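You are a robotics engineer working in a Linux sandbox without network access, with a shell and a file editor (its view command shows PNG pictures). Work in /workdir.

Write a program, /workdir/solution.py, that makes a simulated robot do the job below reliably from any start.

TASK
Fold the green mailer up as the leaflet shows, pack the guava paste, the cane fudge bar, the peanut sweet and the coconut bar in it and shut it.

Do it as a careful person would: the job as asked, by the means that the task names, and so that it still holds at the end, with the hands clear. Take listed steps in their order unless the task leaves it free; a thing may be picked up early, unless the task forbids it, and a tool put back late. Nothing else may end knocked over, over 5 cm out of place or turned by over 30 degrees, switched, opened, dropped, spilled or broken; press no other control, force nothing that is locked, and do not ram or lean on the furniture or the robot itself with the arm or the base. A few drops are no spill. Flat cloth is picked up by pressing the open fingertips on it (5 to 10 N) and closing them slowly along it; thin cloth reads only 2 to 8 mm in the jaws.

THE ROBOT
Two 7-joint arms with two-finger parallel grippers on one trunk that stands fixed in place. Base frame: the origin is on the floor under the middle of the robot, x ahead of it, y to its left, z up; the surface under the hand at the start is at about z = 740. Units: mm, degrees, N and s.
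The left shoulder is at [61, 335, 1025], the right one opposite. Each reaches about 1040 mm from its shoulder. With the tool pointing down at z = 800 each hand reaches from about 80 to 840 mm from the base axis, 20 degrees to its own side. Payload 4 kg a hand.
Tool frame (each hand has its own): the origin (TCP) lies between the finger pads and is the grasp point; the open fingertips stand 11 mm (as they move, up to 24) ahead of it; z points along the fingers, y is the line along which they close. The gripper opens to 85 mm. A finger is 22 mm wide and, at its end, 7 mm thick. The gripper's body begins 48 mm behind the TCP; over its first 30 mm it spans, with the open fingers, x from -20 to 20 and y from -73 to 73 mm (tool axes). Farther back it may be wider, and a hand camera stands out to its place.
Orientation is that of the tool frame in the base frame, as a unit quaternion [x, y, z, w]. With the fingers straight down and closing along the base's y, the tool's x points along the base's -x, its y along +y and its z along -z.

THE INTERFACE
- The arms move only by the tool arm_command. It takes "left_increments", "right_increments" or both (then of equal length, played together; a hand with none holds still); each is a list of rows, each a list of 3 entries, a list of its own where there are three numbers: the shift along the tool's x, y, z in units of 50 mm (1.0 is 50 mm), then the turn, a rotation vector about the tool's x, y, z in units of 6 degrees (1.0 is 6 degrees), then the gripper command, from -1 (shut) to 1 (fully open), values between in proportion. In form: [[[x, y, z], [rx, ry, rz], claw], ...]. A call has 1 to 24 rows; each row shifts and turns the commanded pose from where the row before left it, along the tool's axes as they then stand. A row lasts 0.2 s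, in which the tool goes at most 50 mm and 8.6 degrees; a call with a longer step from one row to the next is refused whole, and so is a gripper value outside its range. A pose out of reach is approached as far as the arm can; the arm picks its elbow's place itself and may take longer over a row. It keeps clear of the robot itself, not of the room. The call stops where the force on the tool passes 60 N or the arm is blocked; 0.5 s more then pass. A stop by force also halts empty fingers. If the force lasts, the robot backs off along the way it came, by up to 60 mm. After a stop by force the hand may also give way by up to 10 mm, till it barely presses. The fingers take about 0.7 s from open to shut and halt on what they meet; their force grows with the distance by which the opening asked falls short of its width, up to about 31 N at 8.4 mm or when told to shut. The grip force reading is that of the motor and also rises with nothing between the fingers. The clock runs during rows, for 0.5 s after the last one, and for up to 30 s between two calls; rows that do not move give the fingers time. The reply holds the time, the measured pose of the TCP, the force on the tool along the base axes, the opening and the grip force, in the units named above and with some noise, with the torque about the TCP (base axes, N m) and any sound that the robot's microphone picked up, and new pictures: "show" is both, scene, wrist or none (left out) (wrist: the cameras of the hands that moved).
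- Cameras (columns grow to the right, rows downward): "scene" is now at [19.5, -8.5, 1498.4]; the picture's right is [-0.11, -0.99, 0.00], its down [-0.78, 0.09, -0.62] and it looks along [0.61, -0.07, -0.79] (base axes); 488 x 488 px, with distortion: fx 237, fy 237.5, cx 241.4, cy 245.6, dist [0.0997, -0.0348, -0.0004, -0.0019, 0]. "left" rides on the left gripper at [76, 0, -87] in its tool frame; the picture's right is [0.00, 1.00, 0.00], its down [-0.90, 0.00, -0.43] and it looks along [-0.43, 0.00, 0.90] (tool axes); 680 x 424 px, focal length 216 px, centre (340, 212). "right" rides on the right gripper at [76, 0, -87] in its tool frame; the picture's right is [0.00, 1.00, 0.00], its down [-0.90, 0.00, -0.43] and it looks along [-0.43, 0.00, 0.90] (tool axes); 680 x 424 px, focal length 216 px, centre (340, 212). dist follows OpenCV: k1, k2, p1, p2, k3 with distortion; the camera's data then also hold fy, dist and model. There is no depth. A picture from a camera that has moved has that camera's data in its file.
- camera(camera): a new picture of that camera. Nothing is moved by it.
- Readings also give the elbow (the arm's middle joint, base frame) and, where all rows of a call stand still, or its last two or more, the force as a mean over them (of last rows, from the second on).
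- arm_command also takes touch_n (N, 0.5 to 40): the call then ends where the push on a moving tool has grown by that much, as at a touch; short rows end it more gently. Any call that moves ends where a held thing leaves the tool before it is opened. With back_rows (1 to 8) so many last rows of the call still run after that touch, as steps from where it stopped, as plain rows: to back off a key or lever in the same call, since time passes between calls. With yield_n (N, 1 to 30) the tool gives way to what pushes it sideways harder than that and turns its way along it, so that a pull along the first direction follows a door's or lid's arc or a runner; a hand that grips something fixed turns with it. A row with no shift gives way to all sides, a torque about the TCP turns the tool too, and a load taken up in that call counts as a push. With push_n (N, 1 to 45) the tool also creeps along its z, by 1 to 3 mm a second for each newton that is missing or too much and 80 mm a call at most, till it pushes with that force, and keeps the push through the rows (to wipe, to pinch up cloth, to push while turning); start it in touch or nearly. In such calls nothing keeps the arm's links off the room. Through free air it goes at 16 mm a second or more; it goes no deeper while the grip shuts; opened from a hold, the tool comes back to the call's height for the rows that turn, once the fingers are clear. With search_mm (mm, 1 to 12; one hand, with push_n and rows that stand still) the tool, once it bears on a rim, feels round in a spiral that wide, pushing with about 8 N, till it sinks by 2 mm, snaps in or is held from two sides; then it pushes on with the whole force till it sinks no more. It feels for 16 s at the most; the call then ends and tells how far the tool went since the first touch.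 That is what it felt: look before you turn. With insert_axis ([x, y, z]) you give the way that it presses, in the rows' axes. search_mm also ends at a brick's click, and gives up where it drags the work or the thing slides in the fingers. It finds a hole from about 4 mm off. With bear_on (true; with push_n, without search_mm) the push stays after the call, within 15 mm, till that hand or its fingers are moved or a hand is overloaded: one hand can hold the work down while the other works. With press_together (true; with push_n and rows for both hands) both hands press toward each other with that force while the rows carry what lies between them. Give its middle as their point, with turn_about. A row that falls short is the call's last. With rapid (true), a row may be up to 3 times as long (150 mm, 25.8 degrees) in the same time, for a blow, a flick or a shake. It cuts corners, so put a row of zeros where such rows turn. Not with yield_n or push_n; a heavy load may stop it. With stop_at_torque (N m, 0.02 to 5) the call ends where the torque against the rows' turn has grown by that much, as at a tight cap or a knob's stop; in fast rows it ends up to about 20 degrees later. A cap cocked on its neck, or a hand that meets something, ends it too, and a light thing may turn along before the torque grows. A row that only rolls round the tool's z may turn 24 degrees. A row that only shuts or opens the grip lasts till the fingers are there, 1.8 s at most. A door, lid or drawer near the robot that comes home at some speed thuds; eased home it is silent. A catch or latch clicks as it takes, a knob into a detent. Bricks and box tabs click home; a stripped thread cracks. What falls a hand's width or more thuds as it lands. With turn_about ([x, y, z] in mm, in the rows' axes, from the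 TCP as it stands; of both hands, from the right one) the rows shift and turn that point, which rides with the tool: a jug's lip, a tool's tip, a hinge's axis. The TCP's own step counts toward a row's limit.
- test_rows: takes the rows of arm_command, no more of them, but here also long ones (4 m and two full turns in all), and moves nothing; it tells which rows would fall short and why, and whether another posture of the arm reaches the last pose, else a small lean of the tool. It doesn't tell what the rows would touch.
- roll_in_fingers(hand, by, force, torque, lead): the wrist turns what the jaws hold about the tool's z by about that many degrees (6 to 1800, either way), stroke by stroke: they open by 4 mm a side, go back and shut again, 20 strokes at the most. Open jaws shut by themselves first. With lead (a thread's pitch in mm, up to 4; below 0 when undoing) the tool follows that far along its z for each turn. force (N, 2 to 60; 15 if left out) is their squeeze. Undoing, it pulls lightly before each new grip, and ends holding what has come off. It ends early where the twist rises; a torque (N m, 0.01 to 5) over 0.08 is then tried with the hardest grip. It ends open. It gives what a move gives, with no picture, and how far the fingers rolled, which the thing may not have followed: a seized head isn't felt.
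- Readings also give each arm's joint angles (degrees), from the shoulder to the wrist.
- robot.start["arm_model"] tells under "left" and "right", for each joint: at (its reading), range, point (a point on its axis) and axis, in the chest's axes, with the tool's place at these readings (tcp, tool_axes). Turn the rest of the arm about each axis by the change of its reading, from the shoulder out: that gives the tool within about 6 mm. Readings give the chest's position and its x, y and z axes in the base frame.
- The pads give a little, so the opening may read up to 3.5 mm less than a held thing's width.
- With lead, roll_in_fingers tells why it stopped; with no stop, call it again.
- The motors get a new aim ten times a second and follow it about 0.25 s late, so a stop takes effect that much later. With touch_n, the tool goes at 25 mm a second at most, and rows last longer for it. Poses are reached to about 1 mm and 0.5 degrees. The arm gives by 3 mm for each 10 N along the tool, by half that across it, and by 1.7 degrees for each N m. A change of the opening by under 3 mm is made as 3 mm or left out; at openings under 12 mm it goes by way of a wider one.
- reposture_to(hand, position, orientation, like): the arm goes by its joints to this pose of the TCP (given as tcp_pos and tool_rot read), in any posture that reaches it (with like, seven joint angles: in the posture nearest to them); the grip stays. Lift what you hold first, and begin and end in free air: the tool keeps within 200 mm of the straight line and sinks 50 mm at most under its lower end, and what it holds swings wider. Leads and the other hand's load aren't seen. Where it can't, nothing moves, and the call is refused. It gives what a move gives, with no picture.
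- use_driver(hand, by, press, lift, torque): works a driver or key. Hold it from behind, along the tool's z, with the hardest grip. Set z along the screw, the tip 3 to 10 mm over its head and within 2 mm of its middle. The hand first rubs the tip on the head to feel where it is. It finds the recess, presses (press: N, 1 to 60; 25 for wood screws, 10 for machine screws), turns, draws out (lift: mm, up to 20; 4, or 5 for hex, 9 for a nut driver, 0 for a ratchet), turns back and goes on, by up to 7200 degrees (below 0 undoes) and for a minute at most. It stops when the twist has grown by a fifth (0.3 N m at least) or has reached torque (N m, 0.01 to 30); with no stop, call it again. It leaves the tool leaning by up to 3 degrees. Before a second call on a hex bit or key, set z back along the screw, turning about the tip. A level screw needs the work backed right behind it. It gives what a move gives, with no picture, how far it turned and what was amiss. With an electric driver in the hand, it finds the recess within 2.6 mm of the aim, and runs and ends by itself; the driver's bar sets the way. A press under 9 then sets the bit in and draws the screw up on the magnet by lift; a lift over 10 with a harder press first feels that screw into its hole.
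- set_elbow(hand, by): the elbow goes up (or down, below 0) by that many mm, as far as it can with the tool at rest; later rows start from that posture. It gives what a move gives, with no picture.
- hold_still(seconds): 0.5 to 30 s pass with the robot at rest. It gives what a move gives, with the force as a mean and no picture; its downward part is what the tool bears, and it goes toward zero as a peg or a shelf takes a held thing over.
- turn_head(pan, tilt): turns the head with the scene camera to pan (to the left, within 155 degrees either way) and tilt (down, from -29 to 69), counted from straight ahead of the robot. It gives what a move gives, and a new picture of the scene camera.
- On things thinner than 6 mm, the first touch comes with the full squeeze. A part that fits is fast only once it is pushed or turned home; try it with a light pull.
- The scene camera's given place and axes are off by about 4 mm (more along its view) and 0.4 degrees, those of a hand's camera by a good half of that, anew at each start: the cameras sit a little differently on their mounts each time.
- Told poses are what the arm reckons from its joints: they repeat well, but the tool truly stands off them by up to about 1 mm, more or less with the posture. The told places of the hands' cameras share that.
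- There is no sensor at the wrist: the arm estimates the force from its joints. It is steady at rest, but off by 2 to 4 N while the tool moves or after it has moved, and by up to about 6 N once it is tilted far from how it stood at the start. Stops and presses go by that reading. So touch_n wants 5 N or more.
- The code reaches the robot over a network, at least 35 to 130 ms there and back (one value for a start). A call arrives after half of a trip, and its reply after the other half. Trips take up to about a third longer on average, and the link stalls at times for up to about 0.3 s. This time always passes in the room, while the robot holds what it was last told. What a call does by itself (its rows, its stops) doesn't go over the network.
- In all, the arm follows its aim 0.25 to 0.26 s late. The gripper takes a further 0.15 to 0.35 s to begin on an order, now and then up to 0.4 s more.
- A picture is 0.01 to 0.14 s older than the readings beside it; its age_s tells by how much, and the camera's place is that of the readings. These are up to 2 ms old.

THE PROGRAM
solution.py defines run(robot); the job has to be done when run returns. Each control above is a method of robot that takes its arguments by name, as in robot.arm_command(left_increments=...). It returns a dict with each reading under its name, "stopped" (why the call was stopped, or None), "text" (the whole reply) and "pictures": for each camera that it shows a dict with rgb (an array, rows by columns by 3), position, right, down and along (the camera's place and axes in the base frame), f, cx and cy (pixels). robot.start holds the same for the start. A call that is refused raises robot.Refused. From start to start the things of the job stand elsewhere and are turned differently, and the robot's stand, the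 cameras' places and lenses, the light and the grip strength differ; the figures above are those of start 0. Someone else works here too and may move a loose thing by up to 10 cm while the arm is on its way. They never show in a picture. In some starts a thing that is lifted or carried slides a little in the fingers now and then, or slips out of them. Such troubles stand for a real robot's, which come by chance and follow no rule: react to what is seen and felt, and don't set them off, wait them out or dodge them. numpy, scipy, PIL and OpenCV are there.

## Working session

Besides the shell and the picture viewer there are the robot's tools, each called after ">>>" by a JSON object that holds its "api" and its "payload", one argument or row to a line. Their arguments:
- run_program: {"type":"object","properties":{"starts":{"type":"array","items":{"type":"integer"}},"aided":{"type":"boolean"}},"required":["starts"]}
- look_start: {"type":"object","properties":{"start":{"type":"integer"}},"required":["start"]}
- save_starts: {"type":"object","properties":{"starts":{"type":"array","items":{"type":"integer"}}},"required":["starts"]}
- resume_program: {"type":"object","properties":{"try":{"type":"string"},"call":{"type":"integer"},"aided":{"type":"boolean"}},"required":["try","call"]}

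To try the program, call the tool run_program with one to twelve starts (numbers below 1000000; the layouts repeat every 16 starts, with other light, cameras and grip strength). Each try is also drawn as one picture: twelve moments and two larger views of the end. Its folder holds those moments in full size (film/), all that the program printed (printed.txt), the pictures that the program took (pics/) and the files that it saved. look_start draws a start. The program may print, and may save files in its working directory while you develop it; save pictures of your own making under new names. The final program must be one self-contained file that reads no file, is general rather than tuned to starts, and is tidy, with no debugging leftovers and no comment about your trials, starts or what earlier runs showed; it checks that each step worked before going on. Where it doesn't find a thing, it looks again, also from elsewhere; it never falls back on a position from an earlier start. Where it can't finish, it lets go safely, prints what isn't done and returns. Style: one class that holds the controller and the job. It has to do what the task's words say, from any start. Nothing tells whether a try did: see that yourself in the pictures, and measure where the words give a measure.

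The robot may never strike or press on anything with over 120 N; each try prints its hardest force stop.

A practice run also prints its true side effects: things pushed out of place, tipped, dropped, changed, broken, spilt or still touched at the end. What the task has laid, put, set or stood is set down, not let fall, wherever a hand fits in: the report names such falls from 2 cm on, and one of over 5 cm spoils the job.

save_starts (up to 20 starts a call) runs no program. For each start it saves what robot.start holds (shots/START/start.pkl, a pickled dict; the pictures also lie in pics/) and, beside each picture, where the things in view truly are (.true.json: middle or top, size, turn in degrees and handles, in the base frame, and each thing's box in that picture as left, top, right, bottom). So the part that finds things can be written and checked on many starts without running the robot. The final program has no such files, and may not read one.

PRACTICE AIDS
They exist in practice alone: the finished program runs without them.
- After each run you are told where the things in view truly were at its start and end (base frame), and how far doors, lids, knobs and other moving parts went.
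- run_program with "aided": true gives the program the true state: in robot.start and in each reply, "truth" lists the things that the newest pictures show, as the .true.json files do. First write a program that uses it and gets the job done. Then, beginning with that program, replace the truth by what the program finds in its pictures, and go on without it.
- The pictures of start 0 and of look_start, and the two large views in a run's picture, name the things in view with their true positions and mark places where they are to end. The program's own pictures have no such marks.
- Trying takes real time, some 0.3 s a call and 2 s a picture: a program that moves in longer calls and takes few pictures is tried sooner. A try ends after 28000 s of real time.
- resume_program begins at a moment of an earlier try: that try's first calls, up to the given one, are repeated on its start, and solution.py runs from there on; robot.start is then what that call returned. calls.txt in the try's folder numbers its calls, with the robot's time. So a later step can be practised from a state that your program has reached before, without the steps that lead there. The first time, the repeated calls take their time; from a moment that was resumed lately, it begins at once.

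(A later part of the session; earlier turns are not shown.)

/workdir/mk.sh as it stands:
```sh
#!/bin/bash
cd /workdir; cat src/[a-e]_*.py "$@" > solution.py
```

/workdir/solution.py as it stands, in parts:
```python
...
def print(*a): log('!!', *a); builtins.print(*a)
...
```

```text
truly, at the end (base frame, mm): green mailer right wall top middle [595.0, -89.0, 799.0], turned to 92.4 degrees (shut 90.0, open 0.0); green mailer left wall top middle [589.0, 91.0, 800.0], turned to 86.4 degrees (shut 90.0, open 0.0); green mailer right outer wall middle [595.0, -92.0, 771.0], turned to 89.5 degrees (shut 90.0, open 0.0); green mailer left outer wall middle [589.0, 95.0, 771.0], turned to 89.5 degrees (shut 90.0, open 0.0); green mailer right lid wing middle [596.0, -81.0, 776.0], turned to 88.9 degrees (shut 90.0, open 0.0); green mailer left lid wing middle [590.0, 84.0, 776.0], turned to 88.9 degrees (shut 90.0, open 0.0); green mailer right inner wall middle [595.0, -85.0, 771.0], turned to 86.9 degrees (shut 90.0, open 0.0); green mailer left inner wall middle [589.0, 87.0, 771.0], turned to 92.9 degrees (shut 90.0, open 0.0); green mailer lid middle [592.0, 1.0, 797.0], turned to 91.5 degrees (shut 90.0, open 0.0); green mailer back wall middle [645.0, 3.0, 771.0], turned to 91.0 degrees (shut 90.0, open 0.0); green mailer front wall middle [538.0, -1.0, 770.0], turned to 89.3 degrees (shut 90.0, open 0.0); green mailer tuck flap middle [541.0, -1.0, 769.0], turned to 88.0 degrees (shut 90.0, open 0.0)
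truly, parts that move: green mailer right inner wall turns from 90 (shut) to 0 (open) degrees: 0 at the start, 0 to 107 on the way, 86.9 at the end; green mailer right wall top turns from 90 (shut) to 0 (open) degrees: 0 at the start, 0 to 98.7 on the way, 92.4 at the end; green mailer right outer wall turns from 90 (shut) to 0 (open) degrees: -0 at the start, -0 to 90.5 on the way, 89.5 at the end; green mailer right back ear turns from 90 (shut) to 0 (open) degrees: 0 at the start, -27.9 to 171.2 on the way, 89.5 at the end; green mailer left front ear turns from 90 (shut) to 0 (open) degrees: -0 at the start, -24.8 to 172 on the way, 89.5 at the end; green mailer right front ear turns from 90 (shut) to 0 (open) degrees: -0 at the start, -24.8 to 170.7 on the way, 89.5 at the end; green mailer right lid wing turns from 90 (shut) to 0 (open) degrees: 0 at the start, 0 to 92.6 on the way, 88.9 at the end; green mailer left inner wall turns from 90 (shut) to 0 (open) degrees: 0 at the start, 0 to 109 on the way, 92.9 at the end
The mailer is folded, packed and shut.

start 124: the program ran to its end; ended at 762 s after 495 calls; force stops 0; side effects: none; picture: runs/042_start124/film.png
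truly, at the start (base frame, mm): green mailer middle [676.0, -17.0, 741.0], turned 64.0 degrees; guava paste middle [493.0, 349.0, 750.0], turned -164.0 degrees; green mailer inside top [672.0, -15.0, 743.0], turned 64.0 degrees; cane fudge bar middle [612.0, 362.0, 750.0], turned -180.0 degrees; peanut sweet middle [726.0, -359.0, 749.0], turned -144.0 degrees; coconut bar middle [580.0, -304.0, 749.0], turned 105.0 degrees; green mailer left inner wall middle [594.0, -185.0, 741.0], turned to 0.0 degrees (shut 90.0, open 0.0); green mailer left wall top middle [608.0, -157.0, 741.0], turned to 0.0 degrees (shut 90.0, open 0.0); green mailer left back ear middle [553.0, -84.0, 741.0], turned to 0.0 degrees (shut 90.0, open 0.0); green mailer left outer wall middle [622.0, -127.0, 741.0], turned to -0.0 degrees (shut 90.0, open 0.0); green mailer right lid wing middle [572.0, 148.0, 741.0], turned to 0.0 degrees (shut 90.0, open 0.0); green mailer left lid wing middle [482.0, -38.0, 741.0], turned to 0.0 degrees (shut 90.0, open 0.0); green mailer tuck flap middle [458.0, 88.0, 741.0], turned to -0.0 degrees (shut 90.0, open 0.0); green mailer lid middle [528.0, 54.0, 741.0], turned to -0.0 degrees (shut 90.0, open 0.0); green mailer left front ear middle [700.0, -155.0, 741.0], turned to -0.0 degrees (shut 90.0, open 0.0); green mailer right back ear middle [652.0, 121.0, 741.0], turned to 0.0 degrees (shut 90.0, open 0.0)
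truly, at the end (base frame, mm): green mailer right wall top middle [596.0, -90.0, 799.0], turned to 92.9 degrees (shut 90.0, open 0.0); green mailer left wall top middle [589.0, 91.0, 799.0], turned to 91.2 degrees (shut 90.0, open 0.0); green mailer right outer wall middle [596.0, -93.0, 771.0], turned to 89.5 degrees (shut 90.0, open 0.0); green mailer left outer wall middle [589.0, 94.0, 771.0], turned to 89.5 degrees (shut 90.0, open 0.0); green mailer right lid wing middle [596.0, -82.0, 776.0], turned to 88.9 degrees (shut 90.0, open 0.0); green mailer left lid wing middle [591.0, 83.0, 776.0], turned to 88.9 degrees (shut 90.0, open 0.0); green mailer right inner wall middle [596.0, -86.0, 771.0], turned to 86.4 degrees (shut 90.0, open 0.0); green mailer left inner wall middle [590.0, 87.0, 771.0], turned to 88.1 degrees (shut 90.0, open 0.0); green mailer lid middle [593.0, 1.0, 797.0], turned to 91.5 degrees (shut 90.0, open 0.0); green mailer back wall middle [646.0, 2.0, 771.0], turned to 91.0 degrees (shut 90.0, open 0.0); green mailer front wall middle [538.0, -1.0, 770.0], turned to 89.3 degrees (shut 90.0, open 0.0); green mailer tuck flap middle [541.0, -1.0, 769.0], turned to 88.0 degrees (shut 90.0, open 0.0); clothes brush middle [560.0, -620.0, 755.0], turned -82.0 degrees
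truly, parts that move: green mailer left inner wall turns from 90 (shut) to 0 (open) degrees: 0 at the start, 0 to 109.2 on the way, 88.1 at the end; green mailer left wall top turns from 90 (shut) to 0 (open) degrees: 0 at the start, 0 to 97.2 on the way, 91.2 at the end; green mailer left back ear turns from 90 (shut) to 0 (open) degrees: 0 at the start, -27.5 to 168.6 on the way, 89.5 at the end; green mailer left outer wall turns from 90 (shut) to 0 (open) degrees: -0 at the start, -0 to 90.5 on the way, 89.5 at the end; green mailer right lid wing turns from 90 (shut) to 0 (open) degrees: 0 at the start, 0 to 92.8 on the way, 88.9 at the end; green mailer left lid wing turns from 90 (shut) to 0 (open) degrees: 0 at the start, -0.5 to 92.2 on the way, 88.9 at the end; green mailer tuck flap turns from 90 (shut) to 0 (open) degrees: -0 at the start, -0.2 to 114 on the way, 88 at the end; green mailer lid turns from 90 (shut) to 0 (open) degrees: -0 at the start, -10.2 to 91.5 on the way, 91.5 at the end
The mailer is folded, packed and shut.

start 125: the program ran to its end; ended at 630 s after 361 calls; force stops 0; side effects: none; picture: runs/042_start125/film.png
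truly, at the start (base frame, mm): green mailer middle [543.0, -45.0, 741.0], turned -76.0 degrees; guava paste middle [697.0, 325.0, 750.0], turned 16.0 degrees; green mailer inside top [546.0, -44.0, 743.0], turned -76.0 degrees; cane fudge bar middle [565.0, 278.0, 750.0], turned 42.0 degrees; peanut sweet middle [735.0, -254.0, 749.0], turned 109.0 degrees; coconut bar middle [631.0, -357.0, 749.0], turned 172.0 degrees; green mailer right front ear middle [491.0, -175.0, 741.0], turned to -0.0 degrees (shut 90.0, open 0.0); green mailer left inner wall middle [498.0, 136.0, 741.0], turned to 0.0 degrees (shut 90.0, open 0.0); green mailer right inner wall middle [587.0, -226.0, 741.0], turned to 0.0 degrees (shut 90.0, open 0.0); green mailer right wall top middle [580.0, -195.0, 741.0], turned to 0.0 degrees (shut 90.0, open 0.0); green mailer left wall top middle [505.0, 106.0, 741.0], turned to 0.0 degrees (shut 90.0, open 0.0); green mailer right outer wall middle [572.0, -164.0, 741.0], turned to -0.0 degrees (shut 90.0, open 0.0); green mailer left outer wall middle [513.0, 74.0, 741.0], turned to -0.0 degrees (shut 90.0, open 0.0); green mailer left back ear middle [594.0, 85.0, 741.0], turned to 0.0 degrees (shut 90.0, open 0.0); green mailer left front ear middle [436.0, 46.0, 741.0], turned to -0.0 degrees (shut 90.0, open 0.0); green mailer front wall middle [462.0, -65.0, 741.0], turned to 0.0 degrees (shut 90.0, open 0.0)
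truly, at the end (base frame, mm): green mailer left wall top middle [590.0, 89.0, 800.0], turned to 89.8 degrees (shut 90.0, open 0.0); green mailer right wall top middle [595.0, -91.0, 799.0], turned to 92.0 degrees (shut 90.0, open 0.0); green mailer right outer wall middle [596.0, -94.0, 771.0], turned to 89.5 degrees (shut 90.0, open 0.0); green mailer left outer wall middle [589.0, 92.0, 771.0], turned to 89.5 degrees (shut 90.0, open 0.0); green mailer left lid wing middle [591.0, 81.0, 776.0], turned to 88.9 degrees (shut 90.0, open 0.0); green mailer right lid wing middle [596.0, -83.0, 776.0], turned to 88.9 degrees (shut 90.0, open 0.0); green mailer left inner wall middle [590.0, 85.0, 771.0], turned to 89.4 degrees (shut 90.0, open 0.0); green mailer right inner wall middle [595.0, -87.0, 771.0], turned to 87.3 degrees (shut 90.0, open 0.0); green mailer lid middle [593.0, -1.0, 797.0], turned to 91.5 degrees (shut 90.0, open 0.0); green mailer back wall middle [646.0, 1.0, 771.0], turned to 91.0 degrees (shut 90.0, open 0.0); green mailer front wall middle [538.0, -3.0, 770.0], turned to 89.3 degrees (shut 90.0, open 0.0); green mailer tuck flap middle [541.0, -3.0, 769.0], turned to 88.1 degrees (shut 90.0, open 0.0); leaflet middle [952.0, -51.0, 873.0], turned -86.0 degrees; clothes brush middle [560.0, -620.0, 755.0], turned -82.0 degrees
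truly, parts that move: green mailer right front ear turns from 90 (shut) to 0 (open) degrees: -0 at the start, -24.7 to 171.8 on the way, 89.5 at the end; green mailer left inner wall turns from 90 (shut) to 0 (open) degrees: 0 at the start, 0 to 108.8 on the way, 89.4 at the end; green mailer right inner wall turns from 90 (shut) to 0 (open) degrees: 0 at the start, 0 to 107 on the way, 87.3 at the end; green mailer right wall top turns from 90 (shut) to 0 (open) degrees: 0 at the start, 0 to 99.1 on the way, 92 at the end; green mailer left wall top turns from 90 (shut) to 0 (open) degrees: 0 at the start, 0 to 96.9 on the way, 89.8 at the end; green mailer right outer wall turns from 90 (shut) to 0 (open) degrees: -0 at the start, -0 to 90.5 on the way, 89.5 at the end; green mailer left outer wall turns from 90 (shut) to 0 (open) degrees: -0 at the start, -0 to 90.6 on the way, 89.5 at the end; green mailer left back ear turns from 90 (shut) to 0 (open) degrees: 0 at the start, -27.9 to 169.5 on the way, 89.5 at the end
The mailer is folded, packed and shut.

start 126: the program ran to its end; ended at 669 s after 377 calls; force stops 0; side effects: none; picture: runs/042_start126/film.png
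truly, at the start (base frame, mm): green mailer middle [588.0, -120.0, 741.0], turned -85.0 degrees; guava paste middle [763.0, 356.0, 750.0], turned 135.0 degrees; green mailer inside top [592.0, -120.0, 743.0], turned -85.0 degrees; cane fudge bar middle [690.0, 219.0, 750.0], turned 77.0 degrees; peanut sweet middle [570.0, -425.0, 749.0], turned -34.0 degrees; coconut bar middle [772.0, -330.0, 749.0], turned -166.0 degrees; green mailer left inner wall middle [572.0, 66.0, 741.0], turned to 0.0 degrees (shut 90.0, open 0.0); green mailer left wall top middle [575.0, 34.0, 741.0], turned to 0.0 degrees (shut 90.0, open 0.0); green mailer left outer wall middle [577.0, 2.0, 741.0], turned to -0.0 degrees (shut 90.0, open 0.0); green mailer left front ear middle [497.0, -14.0, 741.0], turned to -0.0 degrees (shut 90.0, open 0.0); green mailer left back ear middle [660.0, 0.0, 741.0], turned to 0.0 degrees (shut 90.0, open 0.0); green mailer right front ear middle [516.0, -240.0, 741.0], turned to -0.0 degrees (shut 90.0, open 0.0); green mailer left lid wing middle [744.0, -4.0, 741.0], turned to 0.0 degrees (shut 90.0, open 0.0); green mailer right wall top middle [600.0, -274.0, 741.0], turned to 0.0 degrees (shut 90.0, open 0.0); green mailer right inner wall middle [603.0, -306.0, 741.0], turned to 0.0 degrees (shut 90.0, open 0.0); green mailer right outer wall middle [598.0, -242.0, 741.0], turned to -0.0 degrees (shut 90.0, open 0.0)
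truly, at the end (base frame, mm): green mailer right wall top middle [595.0, -92.0, 799.0], turned to 93.0 degrees (shut 90.0, open 0.0); green mailer left wall top middle [590.0, 88.0, 799.0], turned to 92.2 degrees (shut 90.0, open 0.0); green mailer right outer wall middle [595.0, -96.0, 771.0], turned to 89.5 degrees (shut 90.0, open 0.0); green mailer left outer wall middle [590.0, 91.0, 771.0], turned to 89.5 degrees (shut 90.0, open 0.0); green mailer right lid wing middle [596.0, -84.0, 776.0], turned to 88.9 degrees (shut 90.0, open 0.0); green mailer left lid wing middle [591.0, 80.0, 776.0], turned to 88.9 degrees (shut 90.0, open 0.0); green mailer right inner wall middle [595.0, -88.0, 771.0], turned to 86.3 degrees (shut 90.0, open 0.0); green mailer left inner wall middle [590.0, 84.0, 771.0], turned to 87.1 degrees (shut 90.0, open 0.0); green mailer lid middle [593.0, -2.0, 797.0], turned to 91.5 degrees (shut 90.0, open 0.0); green mailer back wall middle [646.0, -1.0, 771.0], turned to 91.0 degrees (shut 90.0, open 0.0); green mailer front wall middle [538.0, -3.0, 770.0], turned to 89.3 degrees (shut 90.0, open 0.0); green mailer tuck flap middle [541.0, -3.0, 769.0], turned to 88.0 degrees (shut 90.0, open 0.0)
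truly, parts that move: green mailer left inner wall turns from 90 (shut) to 0 (open) degrees: 0 at the start, 0 to 108.7 on the way, 87.1 at the end; green mailer left wall top turns from 90 (shut) to 0 (open) degrees: 0 at the start, 0 to 97.6 on the way, 92.2 at the end; green mailer left outer wall turns from 90 (shut) to 0 (open) degrees: -0 at the start, -0 to 90.5 on the way, 89.5 at the end; green mailer left front ear turns from 90 (shut) to 0 (open) degrees: -0 at the start, -23.3 to 169.6 on the way, 89.5 at the end; green mailer left back ear turns from 90 (shut) to 0 (open) degrees: 0 at the start, -27.9 to 169.8 on the way, 89.5 at the end; green mailer right front ear turns from 90 (shut) to 0 (open) degrees: -0 at the start, -23.3 to 172 on the way, 89.5 at the end; green mailer left lid wing turns from 90 (shut) to 0 (open) degrees: 0 at the start, -0.5 to 93.1 on the way, 88.9 at the end; green mailer right wall top turns from 90 (shut) to 0 (open) degrees: 0 at the start, 0 to 99 on the way, 93 at the end
The mailer is folded, packed and shut.

start 127: the program ran to its end; ended at 747 s after 413 calls; force stops 0; side effects: none; picture: runs/042_start127/film.png
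truly, at the start (base frame, mm): green mailer middle [541.0, 6.0, 741.0], turned -79.0 degrees; guava paste middle [537.0, 399.0, 750.0], turned -30.0 degrees; green mailer inside top [545.0, 7.0, 743.0], turned -79.0 degrees; cane fudge bar middle [763.0, 331.0, 750.0], turned 125.0 degrees; peanut sweet middle [688.0, -266.0, 749.0], turned -7.0 degrees; coconut bar middle [482.0, -349.0, 749.0], turned 2.0 degrees; green mailer left inner wall middle [505.0, 189.0, 741.0], turned to 0.0 degrees (shut 90.0, open 0.0); green mailer left wall top middle [511.0, 158.0, 741.0], turned to 0.0 degrees (shut 90.0, open 0.0); green mailer left outer wall middle [518.0, 126.0, 741.0], turned to -0.0 degrees (shut 90.0, open 0.0); green mailer left back ear middle [599.0, 133.0, 741.0], turned to 0.0 degrees (shut 90.0, open 0.0); green mailer left front ear middle [439.0, 102.0, 741.0], turned to -0.0 degrees (shut 90.0, open 0.0); green mailer right inner wall middle [577.0, -177.0, 741.0], turned to 0.0 degrees (shut 90.0, open 0.0); green mailer right front ear middle [483.0, -121.0, 741.0], turned to -0.0 degrees (shut 90.0, open 0.0); green mailer right wall top middle [571.0, -146.0, 741.0], turned to 0.0 degrees (shut 90.0, open 0.0); green mailer right outer wall middle [564.0, -114.0, 741.0], turned to -0.0 degrees (shut 90.0, open 0.0); green mailer left lid wing middle [683.0, 139.0, 741.0], turned to 0.0 degrees (shut 90.0, open 0.0)
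truly, at the end (base frame, mm): green mailer right wall top middle [598.0, -87.0, 799.0], turned to 93.7 degrees (shut 90.0, open 0.0); green mailer left wall top middle [588.0, 94.0, 800.0], turned to 86.4 degrees (shut 90.0, open 0.0); green mailer right outer wall middle [598.0, -90.0, 771.0], turned to 89.5 degrees (shut 90.0, open 0.0); green mailer left outer wall middle [588.0, 97.0, 771.0], turned to 89.5 degrees (shut 90.0, open 0.0); green mailer right lid wing middle [598.0, -79.0, 776.0], turned to 88.9 degrees (shut 90.0, open 0.0); green mailer left lid wing middle [589.0, 86.0, 776.0], turned to 88.9 degrees (shut 90.0, open 0.0); green mailer right inner wall middle [597.0, -83.0, 771.0], turned to 85.6 degrees (shut 90.0, open 0.0); green mailer left inner wall middle [588.0, 90.0, 771.0], turned to 92.9 degrees (shut 90.0, open 0.0); green mailer lid middle [593.0, 4.0, 797.0], turned to 91.5 degrees (shut 90.0, open 0.0); green mailer back wall middle [646.0, 6.0, 771.0], turned to 91.0 degrees (shut 90.0, open 0.0); green mailer front wall middle [538.0, 1.0, 770.0], turned to 89.3 degrees (shut 90.0, open 0.0); green mailer tuck flap middle [541.0, 1.0, 769.0], turned to 88.0 degrees (shut 90.0, open 0.0)
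truly, parts that move: green mailer left inner wall turns from 90 (shut) to 0 (open) degrees: 0 at the start, 0 to 109.3 on the way, 92.9 at the end; green mailer left wall top turns from 90 (shut) to 0 (open) degrees: 0 at the start, 0 to 95.1 on the way, 86.4 at the end; green mailer left outer wall turns from 90 (shut) to 0 (open) degrees: -0 at the start, -0 to 90.5 on the way, 89.5 at the end; green mailer left back ear turns from 90 (shut) to 0 (open) degrees: 0 at the start, -27 to 170.7 on the way, 89.5 at the end; green mailer left front ear turns from 90 (shut) to 0 (open) degrees: -0 at the start, -26.3 to 170.2 on the way, 89.5 at the end; green mailer right inner wall turns from 90 (shut) to 0 (open) degrees: 0 at the start, 0 to 108.6 on the way, 85.6 at the end; green mailer right front ear turns from 90 (shut) to 0 (open) degrees: -0 at the start, -26.3 to 171.5 on the way, 89.5 at the end; green mailer right wall top turns from 90 (shut) to 0 (open) degrees: 0 at the start, 0 to 98.7 on the way, 93.7 at the end
The mailer is folded, packed and shut.

start 128: the program ran to its end; ended at 709 s after 460 calls; force stops 0; side effects: none; picture: runs/042_start128/film.png
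truly, at the start (base frame, mm): green mailer middle [631.0, -127.0, 741.0], turned 7.0 degrees; guava paste middle [753.0, 183.0, 750.0], turned -165.0 degrees; green mailer inside top [630.0, -123.0, 743.0], turned 7.0 degrees; cane fudge bar middle [512.0, 288.0, 750.0], turned -14.0 degrees; peanut sweet middle [563.0, -464.0, 749.0], turned 140.0 degrees; coconut bar middle [684.0, -409.0, 749.0], turned 142.0 degrees; green mailer left front ear middle [529.0, -223.0, 741.0], turned to -0.0 degrees (shut 90.0, open 0.0); green mailer left wall top middle [477.0, -147.0, 741.0], turned to 0.0 degrees (shut 90.0, open 0.0); green mailer left inner wall middle [446.0, -151.0, 741.0], turned to 0.0 degrees (shut 90.0, open 0.0); green mailer left outer wall middle [510.0, -143.0, 741.0], turned to -0.0 degrees (shut 90.0, open 0.0); green mailer front wall middle [642.0, -209.0, 741.0], turned to 0.0 degrees (shut 90.0, open 0.0); green mailer left lid wing middle [507.0, 23.0, 741.0], turned to 0.0 degrees (shut 90.0, open 0.0); green mailer left back ear middle [508.0, -61.0, 741.0], turned to 0.0 degrees (shut 90.0, open 0.0); green mailer tuck flap middle [599.0, 113.0, 741.0], turned to -0.0 degrees (shut 90.0, open 0.0); green mailer lid middle [610.0, 36.0, 741.0], turned to -0.0 degrees (shut 90.0, open 0.0); green mailer back wall middle [620.0, -45.0, 741.0], turned to -0.0 degrees (shut 90.0, open 0.0)
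truly, at the end (base frame, mm): green mailer left wall top middle [590.0, 88.0, 800.0], turned to 88.0 degrees (shut 90.0, open 0.0); green mailer right wall top middle [595.0, -92.0, 799.0], turned to 93.5 degrees (shut 90.0, open 0.0); green mailer left outer wall middle [590.0, 91.0, 771.0], turned to 89.5 degrees (shut 90.0, open 0.0); green mailer right outer wall middle [595.0, -96.0, 771.0], turned to 89.5 degrees (shut 90.0, open 0.0); green mailer left lid wing middle [591.0, 80.0, 776.0], turned to 88.9 degrees (shut 90.0, open 0.0); green mailer right lid wing middle [596.0, -84.0, 776.0], turned to 88.9 degrees (shut 90.0, open 0.0); green mailer left inner wall middle [590.0, 84.0, 771.0], turned to 91.3 degrees (shut 90.0, open 0.0); green mailer right inner wall middle [595.0, -88.0, 771.0], turned to 85.8 degrees (shut 90.0, open 0.0); green mailer lid middle [593.0, -2.0, 797.0], turned to 91.5 degrees (shut 90.0, open 0.0); green mailer back wall middle [646.0, 0.0, 771.0], turned to 91.0 degrees (shut 90.0, open 0.0); green mailer front wall middle [538.0, -4.0, 770.0], turned to 89.3 degrees (shut 90.0, open 0.0); green mailer tuck flap middle [541.0, -4.0, 769.0], turned to 88.0 degrees (shut 90.0, open 0.0); leaflet middle [959.0, -110.0, 873.0], turned -90.0 degrees
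truly, parts that move: green mailer left front ear turns from 90 (shut) to 0 (open) degrees: -0 at the start, -27.1 to 171.4 on the way, 89.5 at the end; green mailer left wall top turns from 90 (shut) to 0 (open) degrees: 0 at the start, 0 to 97.8 on the way, 88 at the end; green mailer left inner wall turns from 90 (shut) to 0 (open) degrees: 0 at the start, 0 to 107.3 on the way, 91.3 at the end; green mailer left outer wall turns from 90 (shut) to 0 (open) degrees: -0 at the start, -0 to 90.5 on the way, 89.5 at the end; green mailer front wall turns from 90 (shut) to 0 (open) degrees: 0 at the start, -2.8 to 146 on the way, 89.3 at the end; green mailer left lid wing turns from 90 (shut) to 0 (open) degrees: 0 at the start, -0.4 to 91.8 on the way, 88.9 at the end; green mailer left back ear turns from 90 (shut) to 0 (open) degrees: 0 at the start, -27.9 to 169 on the way, 89.5 at the end; green mailer tuck flap turns from 90 (shut) to 0 (open) degrees: -0 at the start, -0 to 112.8 on the way, 88 at the end
The mailer is folded, packed and shut.

start 129: the program ran to its end; ended at 697 s after 394 calls; force stops 0; side effects: none; picture: runs/042_start129/film.png
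truly, at the start (base frame, mm): green mailer middle [523.0, 14.0, 741.0], turned -86.0 degrees; guava paste middle [560.0, 278.0, 750.0], turned 100.0 degrees; green mailer inside top [527.0, 14.0, 743.0], turned -86.0 degrees; cane fudge bar middle [724.0, 351.0, 750.0], turned 107.0 degrees; peanut sweet middle [515.0, -383.0, 749.0], turned 11.0 degrees; coconut bar middle [612.0, -312.0, 749.0], turned -70.0 degrees; green mailer right inner wall middle [537.0, -172.0, 741.0], turned to 0.0 degrees (shut 90.0, open 0.0); green mailer right wall top middle [535.0, -141.0, 741.0], turned to 0.0 degrees (shut 90.0, open 0.0); green mailer left inner wall middle [509.0, 200.0, 741.0], turned to 0.0 degrees (shut 90.0, open 0.0); green mailer right outer wall middle [532.0, -108.0, 741.0], turned to -0.0 degrees (shut 90.0, open 0.0); green mailer left wall top middle [511.0, 168.0, 741.0], turned to 0.0 degrees (shut 90.0, open 0.0); green mailer right front ear middle [450.0, -106.0, 741.0], turned to -0.0 degrees (shut 90.0, open 0.0); green mailer left outer wall middle [514.0, 136.0, 741.0], turned to -0.0 degrees (shut 90.0, open 0.0); green mailer left front ear middle [433.0, 121.0, 741.0], turned to -0.0 degrees (shut 90.0, open 0.0); green mailer left back ear middle [596.0, 133.0, 741.0], turned to 0.0 degrees (shut 90.0, open 0.0); green mailer right back ear middle [613.0, -93.0, 741.0], turned to 0.0 degrees (shut 90.0, open 0.0)
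truly, at the end (base frame, mm): green mailer left wall top middle [589.0, 89.0, 800.0], turned to 88.1 degrees (shut 90.0, open 0.0); green mailer right wall top middle [594.0, -91.0, 799.0], turned to 93.6 degrees (shut 90.0, open 0.0); green mailer right outer wall middle [595.0, -95.0, 771.0], turned to 89.5 degrees (shut 90.0, open 0.0); green mailer left outer wall middle [589.0, 92.0, 771.0], turned to 89.5 degrees (shut 90.0, open 0.0); green mailer right lid wing middle [595.0, -83.0, 776.0], turned to 88.9 degrees (shut 90.0, open 0.0); green mailer left lid wing middle [590.0, 81.0, 776.0], turned to 88.9 degrees (shut 90.0, open 0.0); green mailer left inner wall middle [589.0, 85.0, 771.0], turned to 91.2 degrees (shut 90.0, open 0.0); green mailer right inner wall middle [594.0, -87.0, 771.0], turned to 85.7 degrees (shut 90.0, open 0.0); green mailer lid middle [592.0, -1.0, 797.0], turned to 91.5 degrees (shut 90.0, open 0.0); green mailer back wall middle [645.0, 0.0, 771.0], turned to 91.0 degrees (shut 90.0, open 0.0); green mailer front wall middle [538.0, -3.0, 770.0], turned to 89.3 degrees (shut 90.0, open 0.0); green mailer tuck flap middle [541.0, -3.0, 769.0], turned to 88.1 degrees (shut 90.0, open 0.0); clothes brush middle [560.0, -620.0, 755.0], turned -82.0 degrees
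truly, parts that move: green mailer right inner wall turns from 90 (shut) to 0 (open) degrees: 0 at the start, 0 to 107.1 on the way, 85.7 at the end; green mailer right wall top turns from 90 (shut) to 0 (open) degrees: 0 at the start, 0 to 99.1 on the way, 93.6 at the end; green mailer left inner wall turns from 90 (shut) to 0 (open) degrees: 0 at the start, 0 to 108.7 on the way, 91.2 at the end; green mailer right outer wall turns from 90 (shut) to 0 (open) degrees: -0 at the start, -0 to 90.4 on the way, 89.5 at the end; green mailer left wall top turns from 90 (shut) to 0 (open) degrees: 0 at the start, 0 to 94.9 on the way, 88.1 at the end; green mailer right front ear turns from 90 (shut) to 0 (open) degrees: -0 at the start, -27.9 to 172 on the way, 89.5 at the end; green mailer left outer wall turns from 90 (shut) to 0 (open) degrees: -0 at the start, -0 to 90.5 on the way, 89.5 at the end; green mailer left front ear turns from 90 (shut) to 0 (open) degrees: -0 at the start, -27.9 to 171.2 on the way, 89.5 at the end
The mailer is folded, packed and shut.
```

```bash
cd /workdir && ./mk.sh && python3 tmp/rep.py 042 | cut -c1-200; for r in runs/042_*; do echo $r $(grep -c 'roll_in' $r/log.txt) $(grep -c '^\[seat' $r/log.txt) $(grep -c '^\[press_lid' $r/log.txt); done
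```

```text
-- 042_start1003 pos 145 s slides 6 shifts 3 scans 1 ovh 2 sq 1 ['shut#49 593.1,1.8,-88.7 err 0.1,1.8,0.3 lid=90/92 tuck=90/88 Rwin=90/89 Lwin=90/89 gw 0.90,0.006']
-- 042_start1004 pos 182 s slides 16 shifts 2 scans 1 ovh 4 sq 1 ['shut#70 591.8,2.1,-88.3 err 0.8,1.1,-0.3 lid=90/92 tuck=90/88 Rwin=90/89 Lwin=90/89 gw 0.96,0.000']
      >> stopped in row 6 (right hand): the held thing left the tool; the co
-- 042_start1005 pos 76 s slides 6 shifts 1 scans 2 ovh 2 sq 1 ['shut#48 596.3,-0.5,-88.5 err 0.3,-0.5,0.5 lid=90/92 tuck=90/88 Rwin=90/89 Lwin=90/89 gw 0.93,0.000']
      >> stopped in row 4 (left hand): the held thing left the tool; the com
-- 042_start1007 pos 102 s slides 6 shifts 2 scans 1 ovh 1 sq 1 ['shut#47 595.6,-0.4,-87.8 err 0.6,-0.4,0.2 lid=90/92 tuck=90/88 Rwin=90/89 Lwin=90/89 gw 0.96,0.001']
-- 042_start120 pos 224 s slides 7 shifts 4 scans 3 ovh 1 sq 1 ['shut#57 596.4,-0.8,-87.1 err 0.4,0.2,-0.1 lid=90/92 tuck=90/88 Rwin=90/89 Lwin=90/89 gw 0.94,0.004']
      >> stopped in row 4 (right hand): the held thing left the tool; the co
      [front_wall:984] 303.8 R e=0,-4,7 F=2,-7,16
      >> stopped in row 4 (left hand): the held thing left the tool; the com
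-- 042_start123 pos 140 s slides 5 shifts 3 scans 1 ovh 1 sq 1 ['shut#48 592.3,1.4,-87.9 err 0.3,0.4,0.1 lid=86/91 tuck=90/88 Rwin=90/89 Lwin=90/89 gw 0.96,0.000']
      sight#0 cocon 0.94  829,-414,19 err -0.3,5.3,0 z749
-- 042_start124 pos 200 s slides 18 shifts 2 scans 1 ovh 1 sq 1 ['shut#64 592.9,0.8,-88.0 err -0.1,-0.2,-0.0 lid=90/92 tuck=90/88 Rwin=90/89 Lwin=90/89 gw 0.96,0.001']
-- 042_start125 pos 78 s slides 5 shifts 1 scans 1 ovh 1 sq 1 ['shut#43 592.6,-1.1,-88.3 err 0.6,-0.1,-0.3 lid=90/92 tuck=90/88 Rwin=90/89 Lwin=90/89 gw 0.92,0.001']
-- 042_start126 pos 105 s slides 3 shifts 2 scans 1 ovh 1 sq 1 ['shut#46 592.7,-1.6,-88.5 err 0.7,0.4,-0.5 lid=86/92 tuck=90/88 Rwin=90/89 Lwin=90/89 gw 0.93,0.000']
      sight#5 cane  0.18 NONE 734,127,181 err -9.6,-80.5,-83 z750
      >> stopped in row 6 (left hand): the held thing left the tool; the com
      [roll_in:1131] 321.6 R e=1,1,15 F=9,-6,32
-- 042_start127 pos 106 s slides 5 shifts 2 scans 2 ovh 1 sq 1 ['shut#50 593.4,3.7,-86.8 err 0.4,0.7,0.2 lid=86/91 tuck=90/88 Rwin=90/89 Lwin=90/89 gw 0.90,0.002']
      >> stopped in row 3 (left hand): the held thing left the tool; the com
      sight#33 cane  0.03 NONE 583,44,-1 err 8.3,-235.8,-2 z750
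-- 042_start128 pos 118 s slides 11 shifts 1 scans 2 ovh 2 sq 1 ['shut#57 592.1,-2.5,-88.4 err -0.9,-0.5,-0.4 lid=90/92 tuck=90/88 Rwin=90/89 Lwin=90/89 gw 0.95,0.000']
      >> stopped in row 6 (right hand): the held thing left the tool; the co
      >> stopped in row 4 (right hand): the held thing left the tool; the co
      >> stopped in row 1 (right hand): the held thing left the tool; the co
      >> stopped in row 10 (left hand): the held thing left the tool; the co
      sight#35 guava 0.00 NONE
-- 042_start129 pos 114 s slides 3 shifts 2 scans 1 ovh 2 sq 1 ['shut#47 592.6,-0.9,-88.2 err 0.6,0.1,-0.2 lid=89/92 tuck=90/88 Rwin=90/89 Lwin=90/89 gw 0.94,0.001']
runs/042_start1003 14 6 3
runs/042_start1004 15 6 3
runs/042_start1005 14 6 3
runs/042_start1007 14 6 3
runs/042_start120 16 6 3
runs/042_start123 14 6 6
runs/042_start124 14 6 3
runs/042_start125 14 6 3
runs/042_start126 15 6 6
runs/042_start127 14 6 6
runs/042_start128 17 6 3
runs/042_start129 14 6 3
```

```bash
cd /workdir && grep -n -B8 -A16 'roll_in:1131\] 321.6' runs/042_start126/log.txt | cut -c1-170; echo ----; for s in 1003 1007 120 128; do echo == $s; grep -E '^\[(roll_in|seat|press_lid)|click' runs/042_start$s/log.txt | cut -c1-110; done
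```

```text
156-[lift_side:1103] 306.5
157-[lift_side:1104] 308.3
158-[lift_side:1105] 312.4
159-[lift_side:1108] 314.0
160-[lift_side:1109] 316.2
161-[roll_in:1129] 317.2
162-[roll_in:1130] 318.8
163-    >> stopped in row 6 (left hand): the held thing left the tool; the commanded pose is now the measured one
164:[roll_in:1131] 321.6 R e=1,1,15 F=9,-6,32
165:[roll_in:1131] 321.6
166-[roll_in:1134] 323.5 L w=21.4/8N
167-[roll_in:1136] 325.1 L w=9.4/19N
168-[roll_in:1141] 328.1
169-[roll_in:1142] 329.1
170-[seat:1147] 330.6
171-    >> heard: click, click
172-[seat:1149] 332.6 L e=1,0,11 F=-2,-6,24
173-[seat:1150] 333.6
174-== step 9 rolling the right side in call 191 t=333.6
175-[pinch_wall:1167] 334.9
176-[pinch_wall:1168] 337.8 L w=9.8/27N
177-[pinch_wall:1171] 338.5 L e=-2,1,4 F=-5,-4,12 w=9.8/27N
178-[let_go:928] 340.5
179-[right_side:1202] 341.7
180-  look right_side#22 484.9,-0.0,-88.7 err -0.1,-0.0,0.3 gw 0.89,0.002
181-[move_box:1175] 342.8 L w=9.8/27N
----
== 1003
[roll_in:1129] 386.1
[roll_in:1130] 387.7
[roll_in:1131] 389.5
[roll_in:1134] 390.8 L w=20.7/7N
[roll_in:1136] 392.4 L w=9.3/22N
[roll_in:1141] 395.4
[roll_in:1142] 396.6
[seat:1147] 398.1
    >> heard: click, click
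[seat:1149] 400.1 L e=1,0,11 F=-2,-8,26
[seat:1150] 400.9
[roll_in:1129] 423.3
[roll_in:1130] 424.9
[roll_in:1131] 426.6
[roll_in:1134] 428.0 R w=22.8/15N
[roll_in:1136] 429.6 R e=3,-0,1 F=3,-2,2 w=9.3/22N
[roll_in:1141] 431.6
[roll_in:1142] 432.5
[seat:1147] 434.1
    >> heard: click, click
[seat:1149] 436.1 R e=0,-1,11 F=3,-7,22
[seat:1150] 436.8
[press_lid:1325] 705.0
[press_lid:1326] 708.1 L e=0,0,7 F=-1,-2,14
[press_lid:1328] 709.5
== 1007
[roll_in:1129] 311.2
[roll_in:1130] 312.8
[roll_in:1131] 314.5
[roll_in:1134] 316.4 L w=20.8/8N
[roll_in:1136] 317.9 L w=9.6/18N
[roll_in:1141] 320.0
[roll_in:1142] 321.0
[seat:1147] 322.5
    >> heard: click, click
[seat:1149] 324.5 L e=0,1,11 F=-1,-7,27
[seat:1150] 325.2
[roll_in:1129] 348.9
[roll_in:1130] 350.5
[roll_in:1131] 352.2
[roll_in:1134] 354.1 R w=22.1/11N
[roll_in:1136] 356.1 R w=9.1/18N
[roll_in:1141] 358.7
[roll_in:1142] 359.8
[seat:1147] 361.3
    >> heard: click, click
[seat:1149] 363.3 R e=-0,-1,12 F=2,-7,25
[seat:1150] 364.0
[press_lid:1325] 638.5
[press_lid:1326] 641.7 L e=-1,-0,7 F=-2,-2,12
[press_lid:1328] 643.0
== 120
[roll_in:1129] 440.0
[roll_in:1130] 441.6
[roll_in:1131] 443.4
[roll_in:1134] 445.4 L w=21.6/7N
[roll_in:1136] 447.0 L w=9.7/20N
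[roll_in:1141] 449.2
[roll_in:1142] 450.2
[seat:1147] 451.7
    >> heard: click, click
[seat:1149] 453.7 L e=-0,0,11 F=-1,-5,27
[seat:1150] 454.5
[roll_in:1129] 475.9
[roll_in:1130] 477.5
[roll_in:1131] 479.2 R e=1,-0,1 F=2,1,8 w=27.2/2N
[roll_in:1134] 480.6 R w=23.9/12N
[roll_in:1136] 482.8 R w=15.3/15N
[roll_in:1136] 484.5 R w=14.8/14N
[roll_in:1136] 486.6 R w=9.2/20N
[roll_in:1141] 488.7
[roll_in:1142] 489.7
[seat:1147] 491.3
    >> heard: click, click
[seat:1149] 493.3 R e=-0,-1,11 F=3,-2,28
[seat:1150] 494.1
[press_lid:1325] 810.4
[press_lid:1326] 813.5 L e=-1,0,6 F=-2,-2,12
[press_lid:1328] 814.9
== 128
[roll_in:1129] 335.4
[roll_in:1130] 337.0
[roll_in:1131] 338.7
[roll_in:1134] 340.0
[roll_in:1136] 342.1 L e=-1,1,-1 F=3,2,6 w=9.2/36N
[roll_in:1141] 344.2
[roll_in:1142] 345.1
[seat:1147] 346.7
    >> heard: click, click
[seat:1149] 348.6 L e=0,1,11 F=-1,-8,28
[seat:1150] 349.4
[roll_in:1129] 371.9
[roll_in:1130] 373.4
[roll_in:1131] 376.8 L e=0,2,3 F=2,1,7 w=9.7/37N
[roll_in:1131] 376.8
[roll_in:1134] 381.9 R w=19.1/7N L e=-0,2,3 F=-1,-1,9 w=9.7/37N
[roll_in:1134] 381.9 R w=19.1/7N L e=-0,2,3 F=-1,-1,9 w=9.7/37N
[roll_in:1134] 381.9 R w=19.1/7N
[roll_in:1136] 383.4 R w=9.7/30N
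[roll_in:1141] 385.6
[roll_in:1142] 386.5
[seat:1147] 388.0
    >> heard: click, click
[seat:1149] 390.0 R e=-1,0,11 F=1,-5,23
[seat:1150] 390.7
[press_lid:1325] 677.8
[press_lid:1326] 680.9 L e=0,1,7 F=-0,-4,14
[press_lid:1328] 682.2
```

```bash
cd /workdir && for s in 1004 1005 120 126 127 128; do echo == $s; grep -B3 -A3 'held thing' runs/042_start$s/log.txt | cut -c1-130; done | head -150
```

```text
== 1004
[lift_side:1109] 464.6
[roll_in:1129] 465.5
[roll_in:1130] 467.1
    >> stopped in row 6 (right hand): the held thing left the tool; the commanded pose is now the measured one
[roll_in:1131] 470.4 L e=-1,2,3 F=-1,2,8 w=9.7/38N
[roll_in:1131] 470.4
[roll_in:1134] 472.3
== 1005
  sight#31 cane  0.83  561,300,42 err 0.4,-0.7,-0 z750
[take:732] 418.7
[take:734] 421.8 L w=37.2/7N
    >> stopped in row 4 (left hand): the held thing left the tool; the commanded pose is now the measured one
[take:735] 423.3
[release:742] 425.1
[release:743] 426.4
== 120
  sight#7 peanu 0.83  600,-328,136 err 1.2,-1.2,0 z749
[take:732] 100.0
[take:734] 102.8 R w=37.9/5N
    >> stopped in row 4 (right hand): the held thing left the tool; the commanded pose is now the measured one
[take:735] 104.1
[release:742] 105.7
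[release:743] 107.2
--
  sight#40 cane  0.73  572,309,68 err 0.0,0.1,-0 z750
[take:732] 584.1
[take:734] 587.3 L w=37.7/3N
    >> stopped in row 4 (left hand): the held thing left the tool; the commanded pose is now the measured one
[take:735] 588.6
[release:742] 590.4
[release:743] 591.8
== 126
[lift_side:1109] 316.2
[roll_in:1129] 317.2
[roll_in:1130] 318.8
    >> stopped in row 6 (left hand): the held thing left the tool; the commanded pose is now the measured one
[roll_in:1131] 321.6 R e=1,1,15 F=9,-6,32
[roll_in:1131] 321.6
[roll_in:1134] 323.5 L w=21.4/8N
== 127
[take:732] 475.2
[take:734] 478.4 L w=37.2/6N
[take:735] 479.9 L w=37.2/6N
    >> stopped in row 3 (left hand): the held thing left the tool; the commanded pose is now the measured one
[pack_sweet:789] 486.5
[release:742] 488.3
[release:743] 489.8
== 128
[lift_side:1109] 370.9
[roll_in:1129] 371.9
[roll_in:1130] 373.4
    >> stopped in row 6 (right hand): the held thing left the tool; the commanded pose is now the measured one
[roll_in:1131] 376.8 L e=0,2,3 F=2,1,7 w=9.7/37N
[roll_in:1131] 376.8
    >> stopped in row 4 (right hand): the held thing left the tool; the commanded pose is now the measured one
    >> stopped in row 1 (right hand): the held thing left the tool; the commanded pose is now the measured one
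[roll_in:1134] 381.9 R w=19.1/7N L e=-0,2,3 F=-1,-1,9 w=9.7/37N
[roll_in:1134] 381.9 R w=19.1/7N L e=-0,2,3 F=-1,-1,9 w=9.7/37N
[roll_in:1134] 381.9 R w=19.1/7N
--
[take:732] 436.9
[take:734] 440.1 L w=39.1/11N
[take:735] 441.4 L w=39.1/12N
    >> stopped in row 10 (left hand): the held thing left the tool; the commanded pose is now the measured one
[pack_sweet:789] 443.6
[release:742] 445.1
[release:743] 446.5
```

```bash
cd /workdir && ./mk.sh && python3 -c "import solution; print('ok')" && (python3 -m pyflakes solution.py 2>&1 || true) && md5sum solution.py && cp solution.py tmp/solution_043.py && cp -r src tmp/src_043
```

```text
ok
python3.13: No module named pyflakes
4d4a95f205200dedb9be4f7194262e0f  solution.py
```

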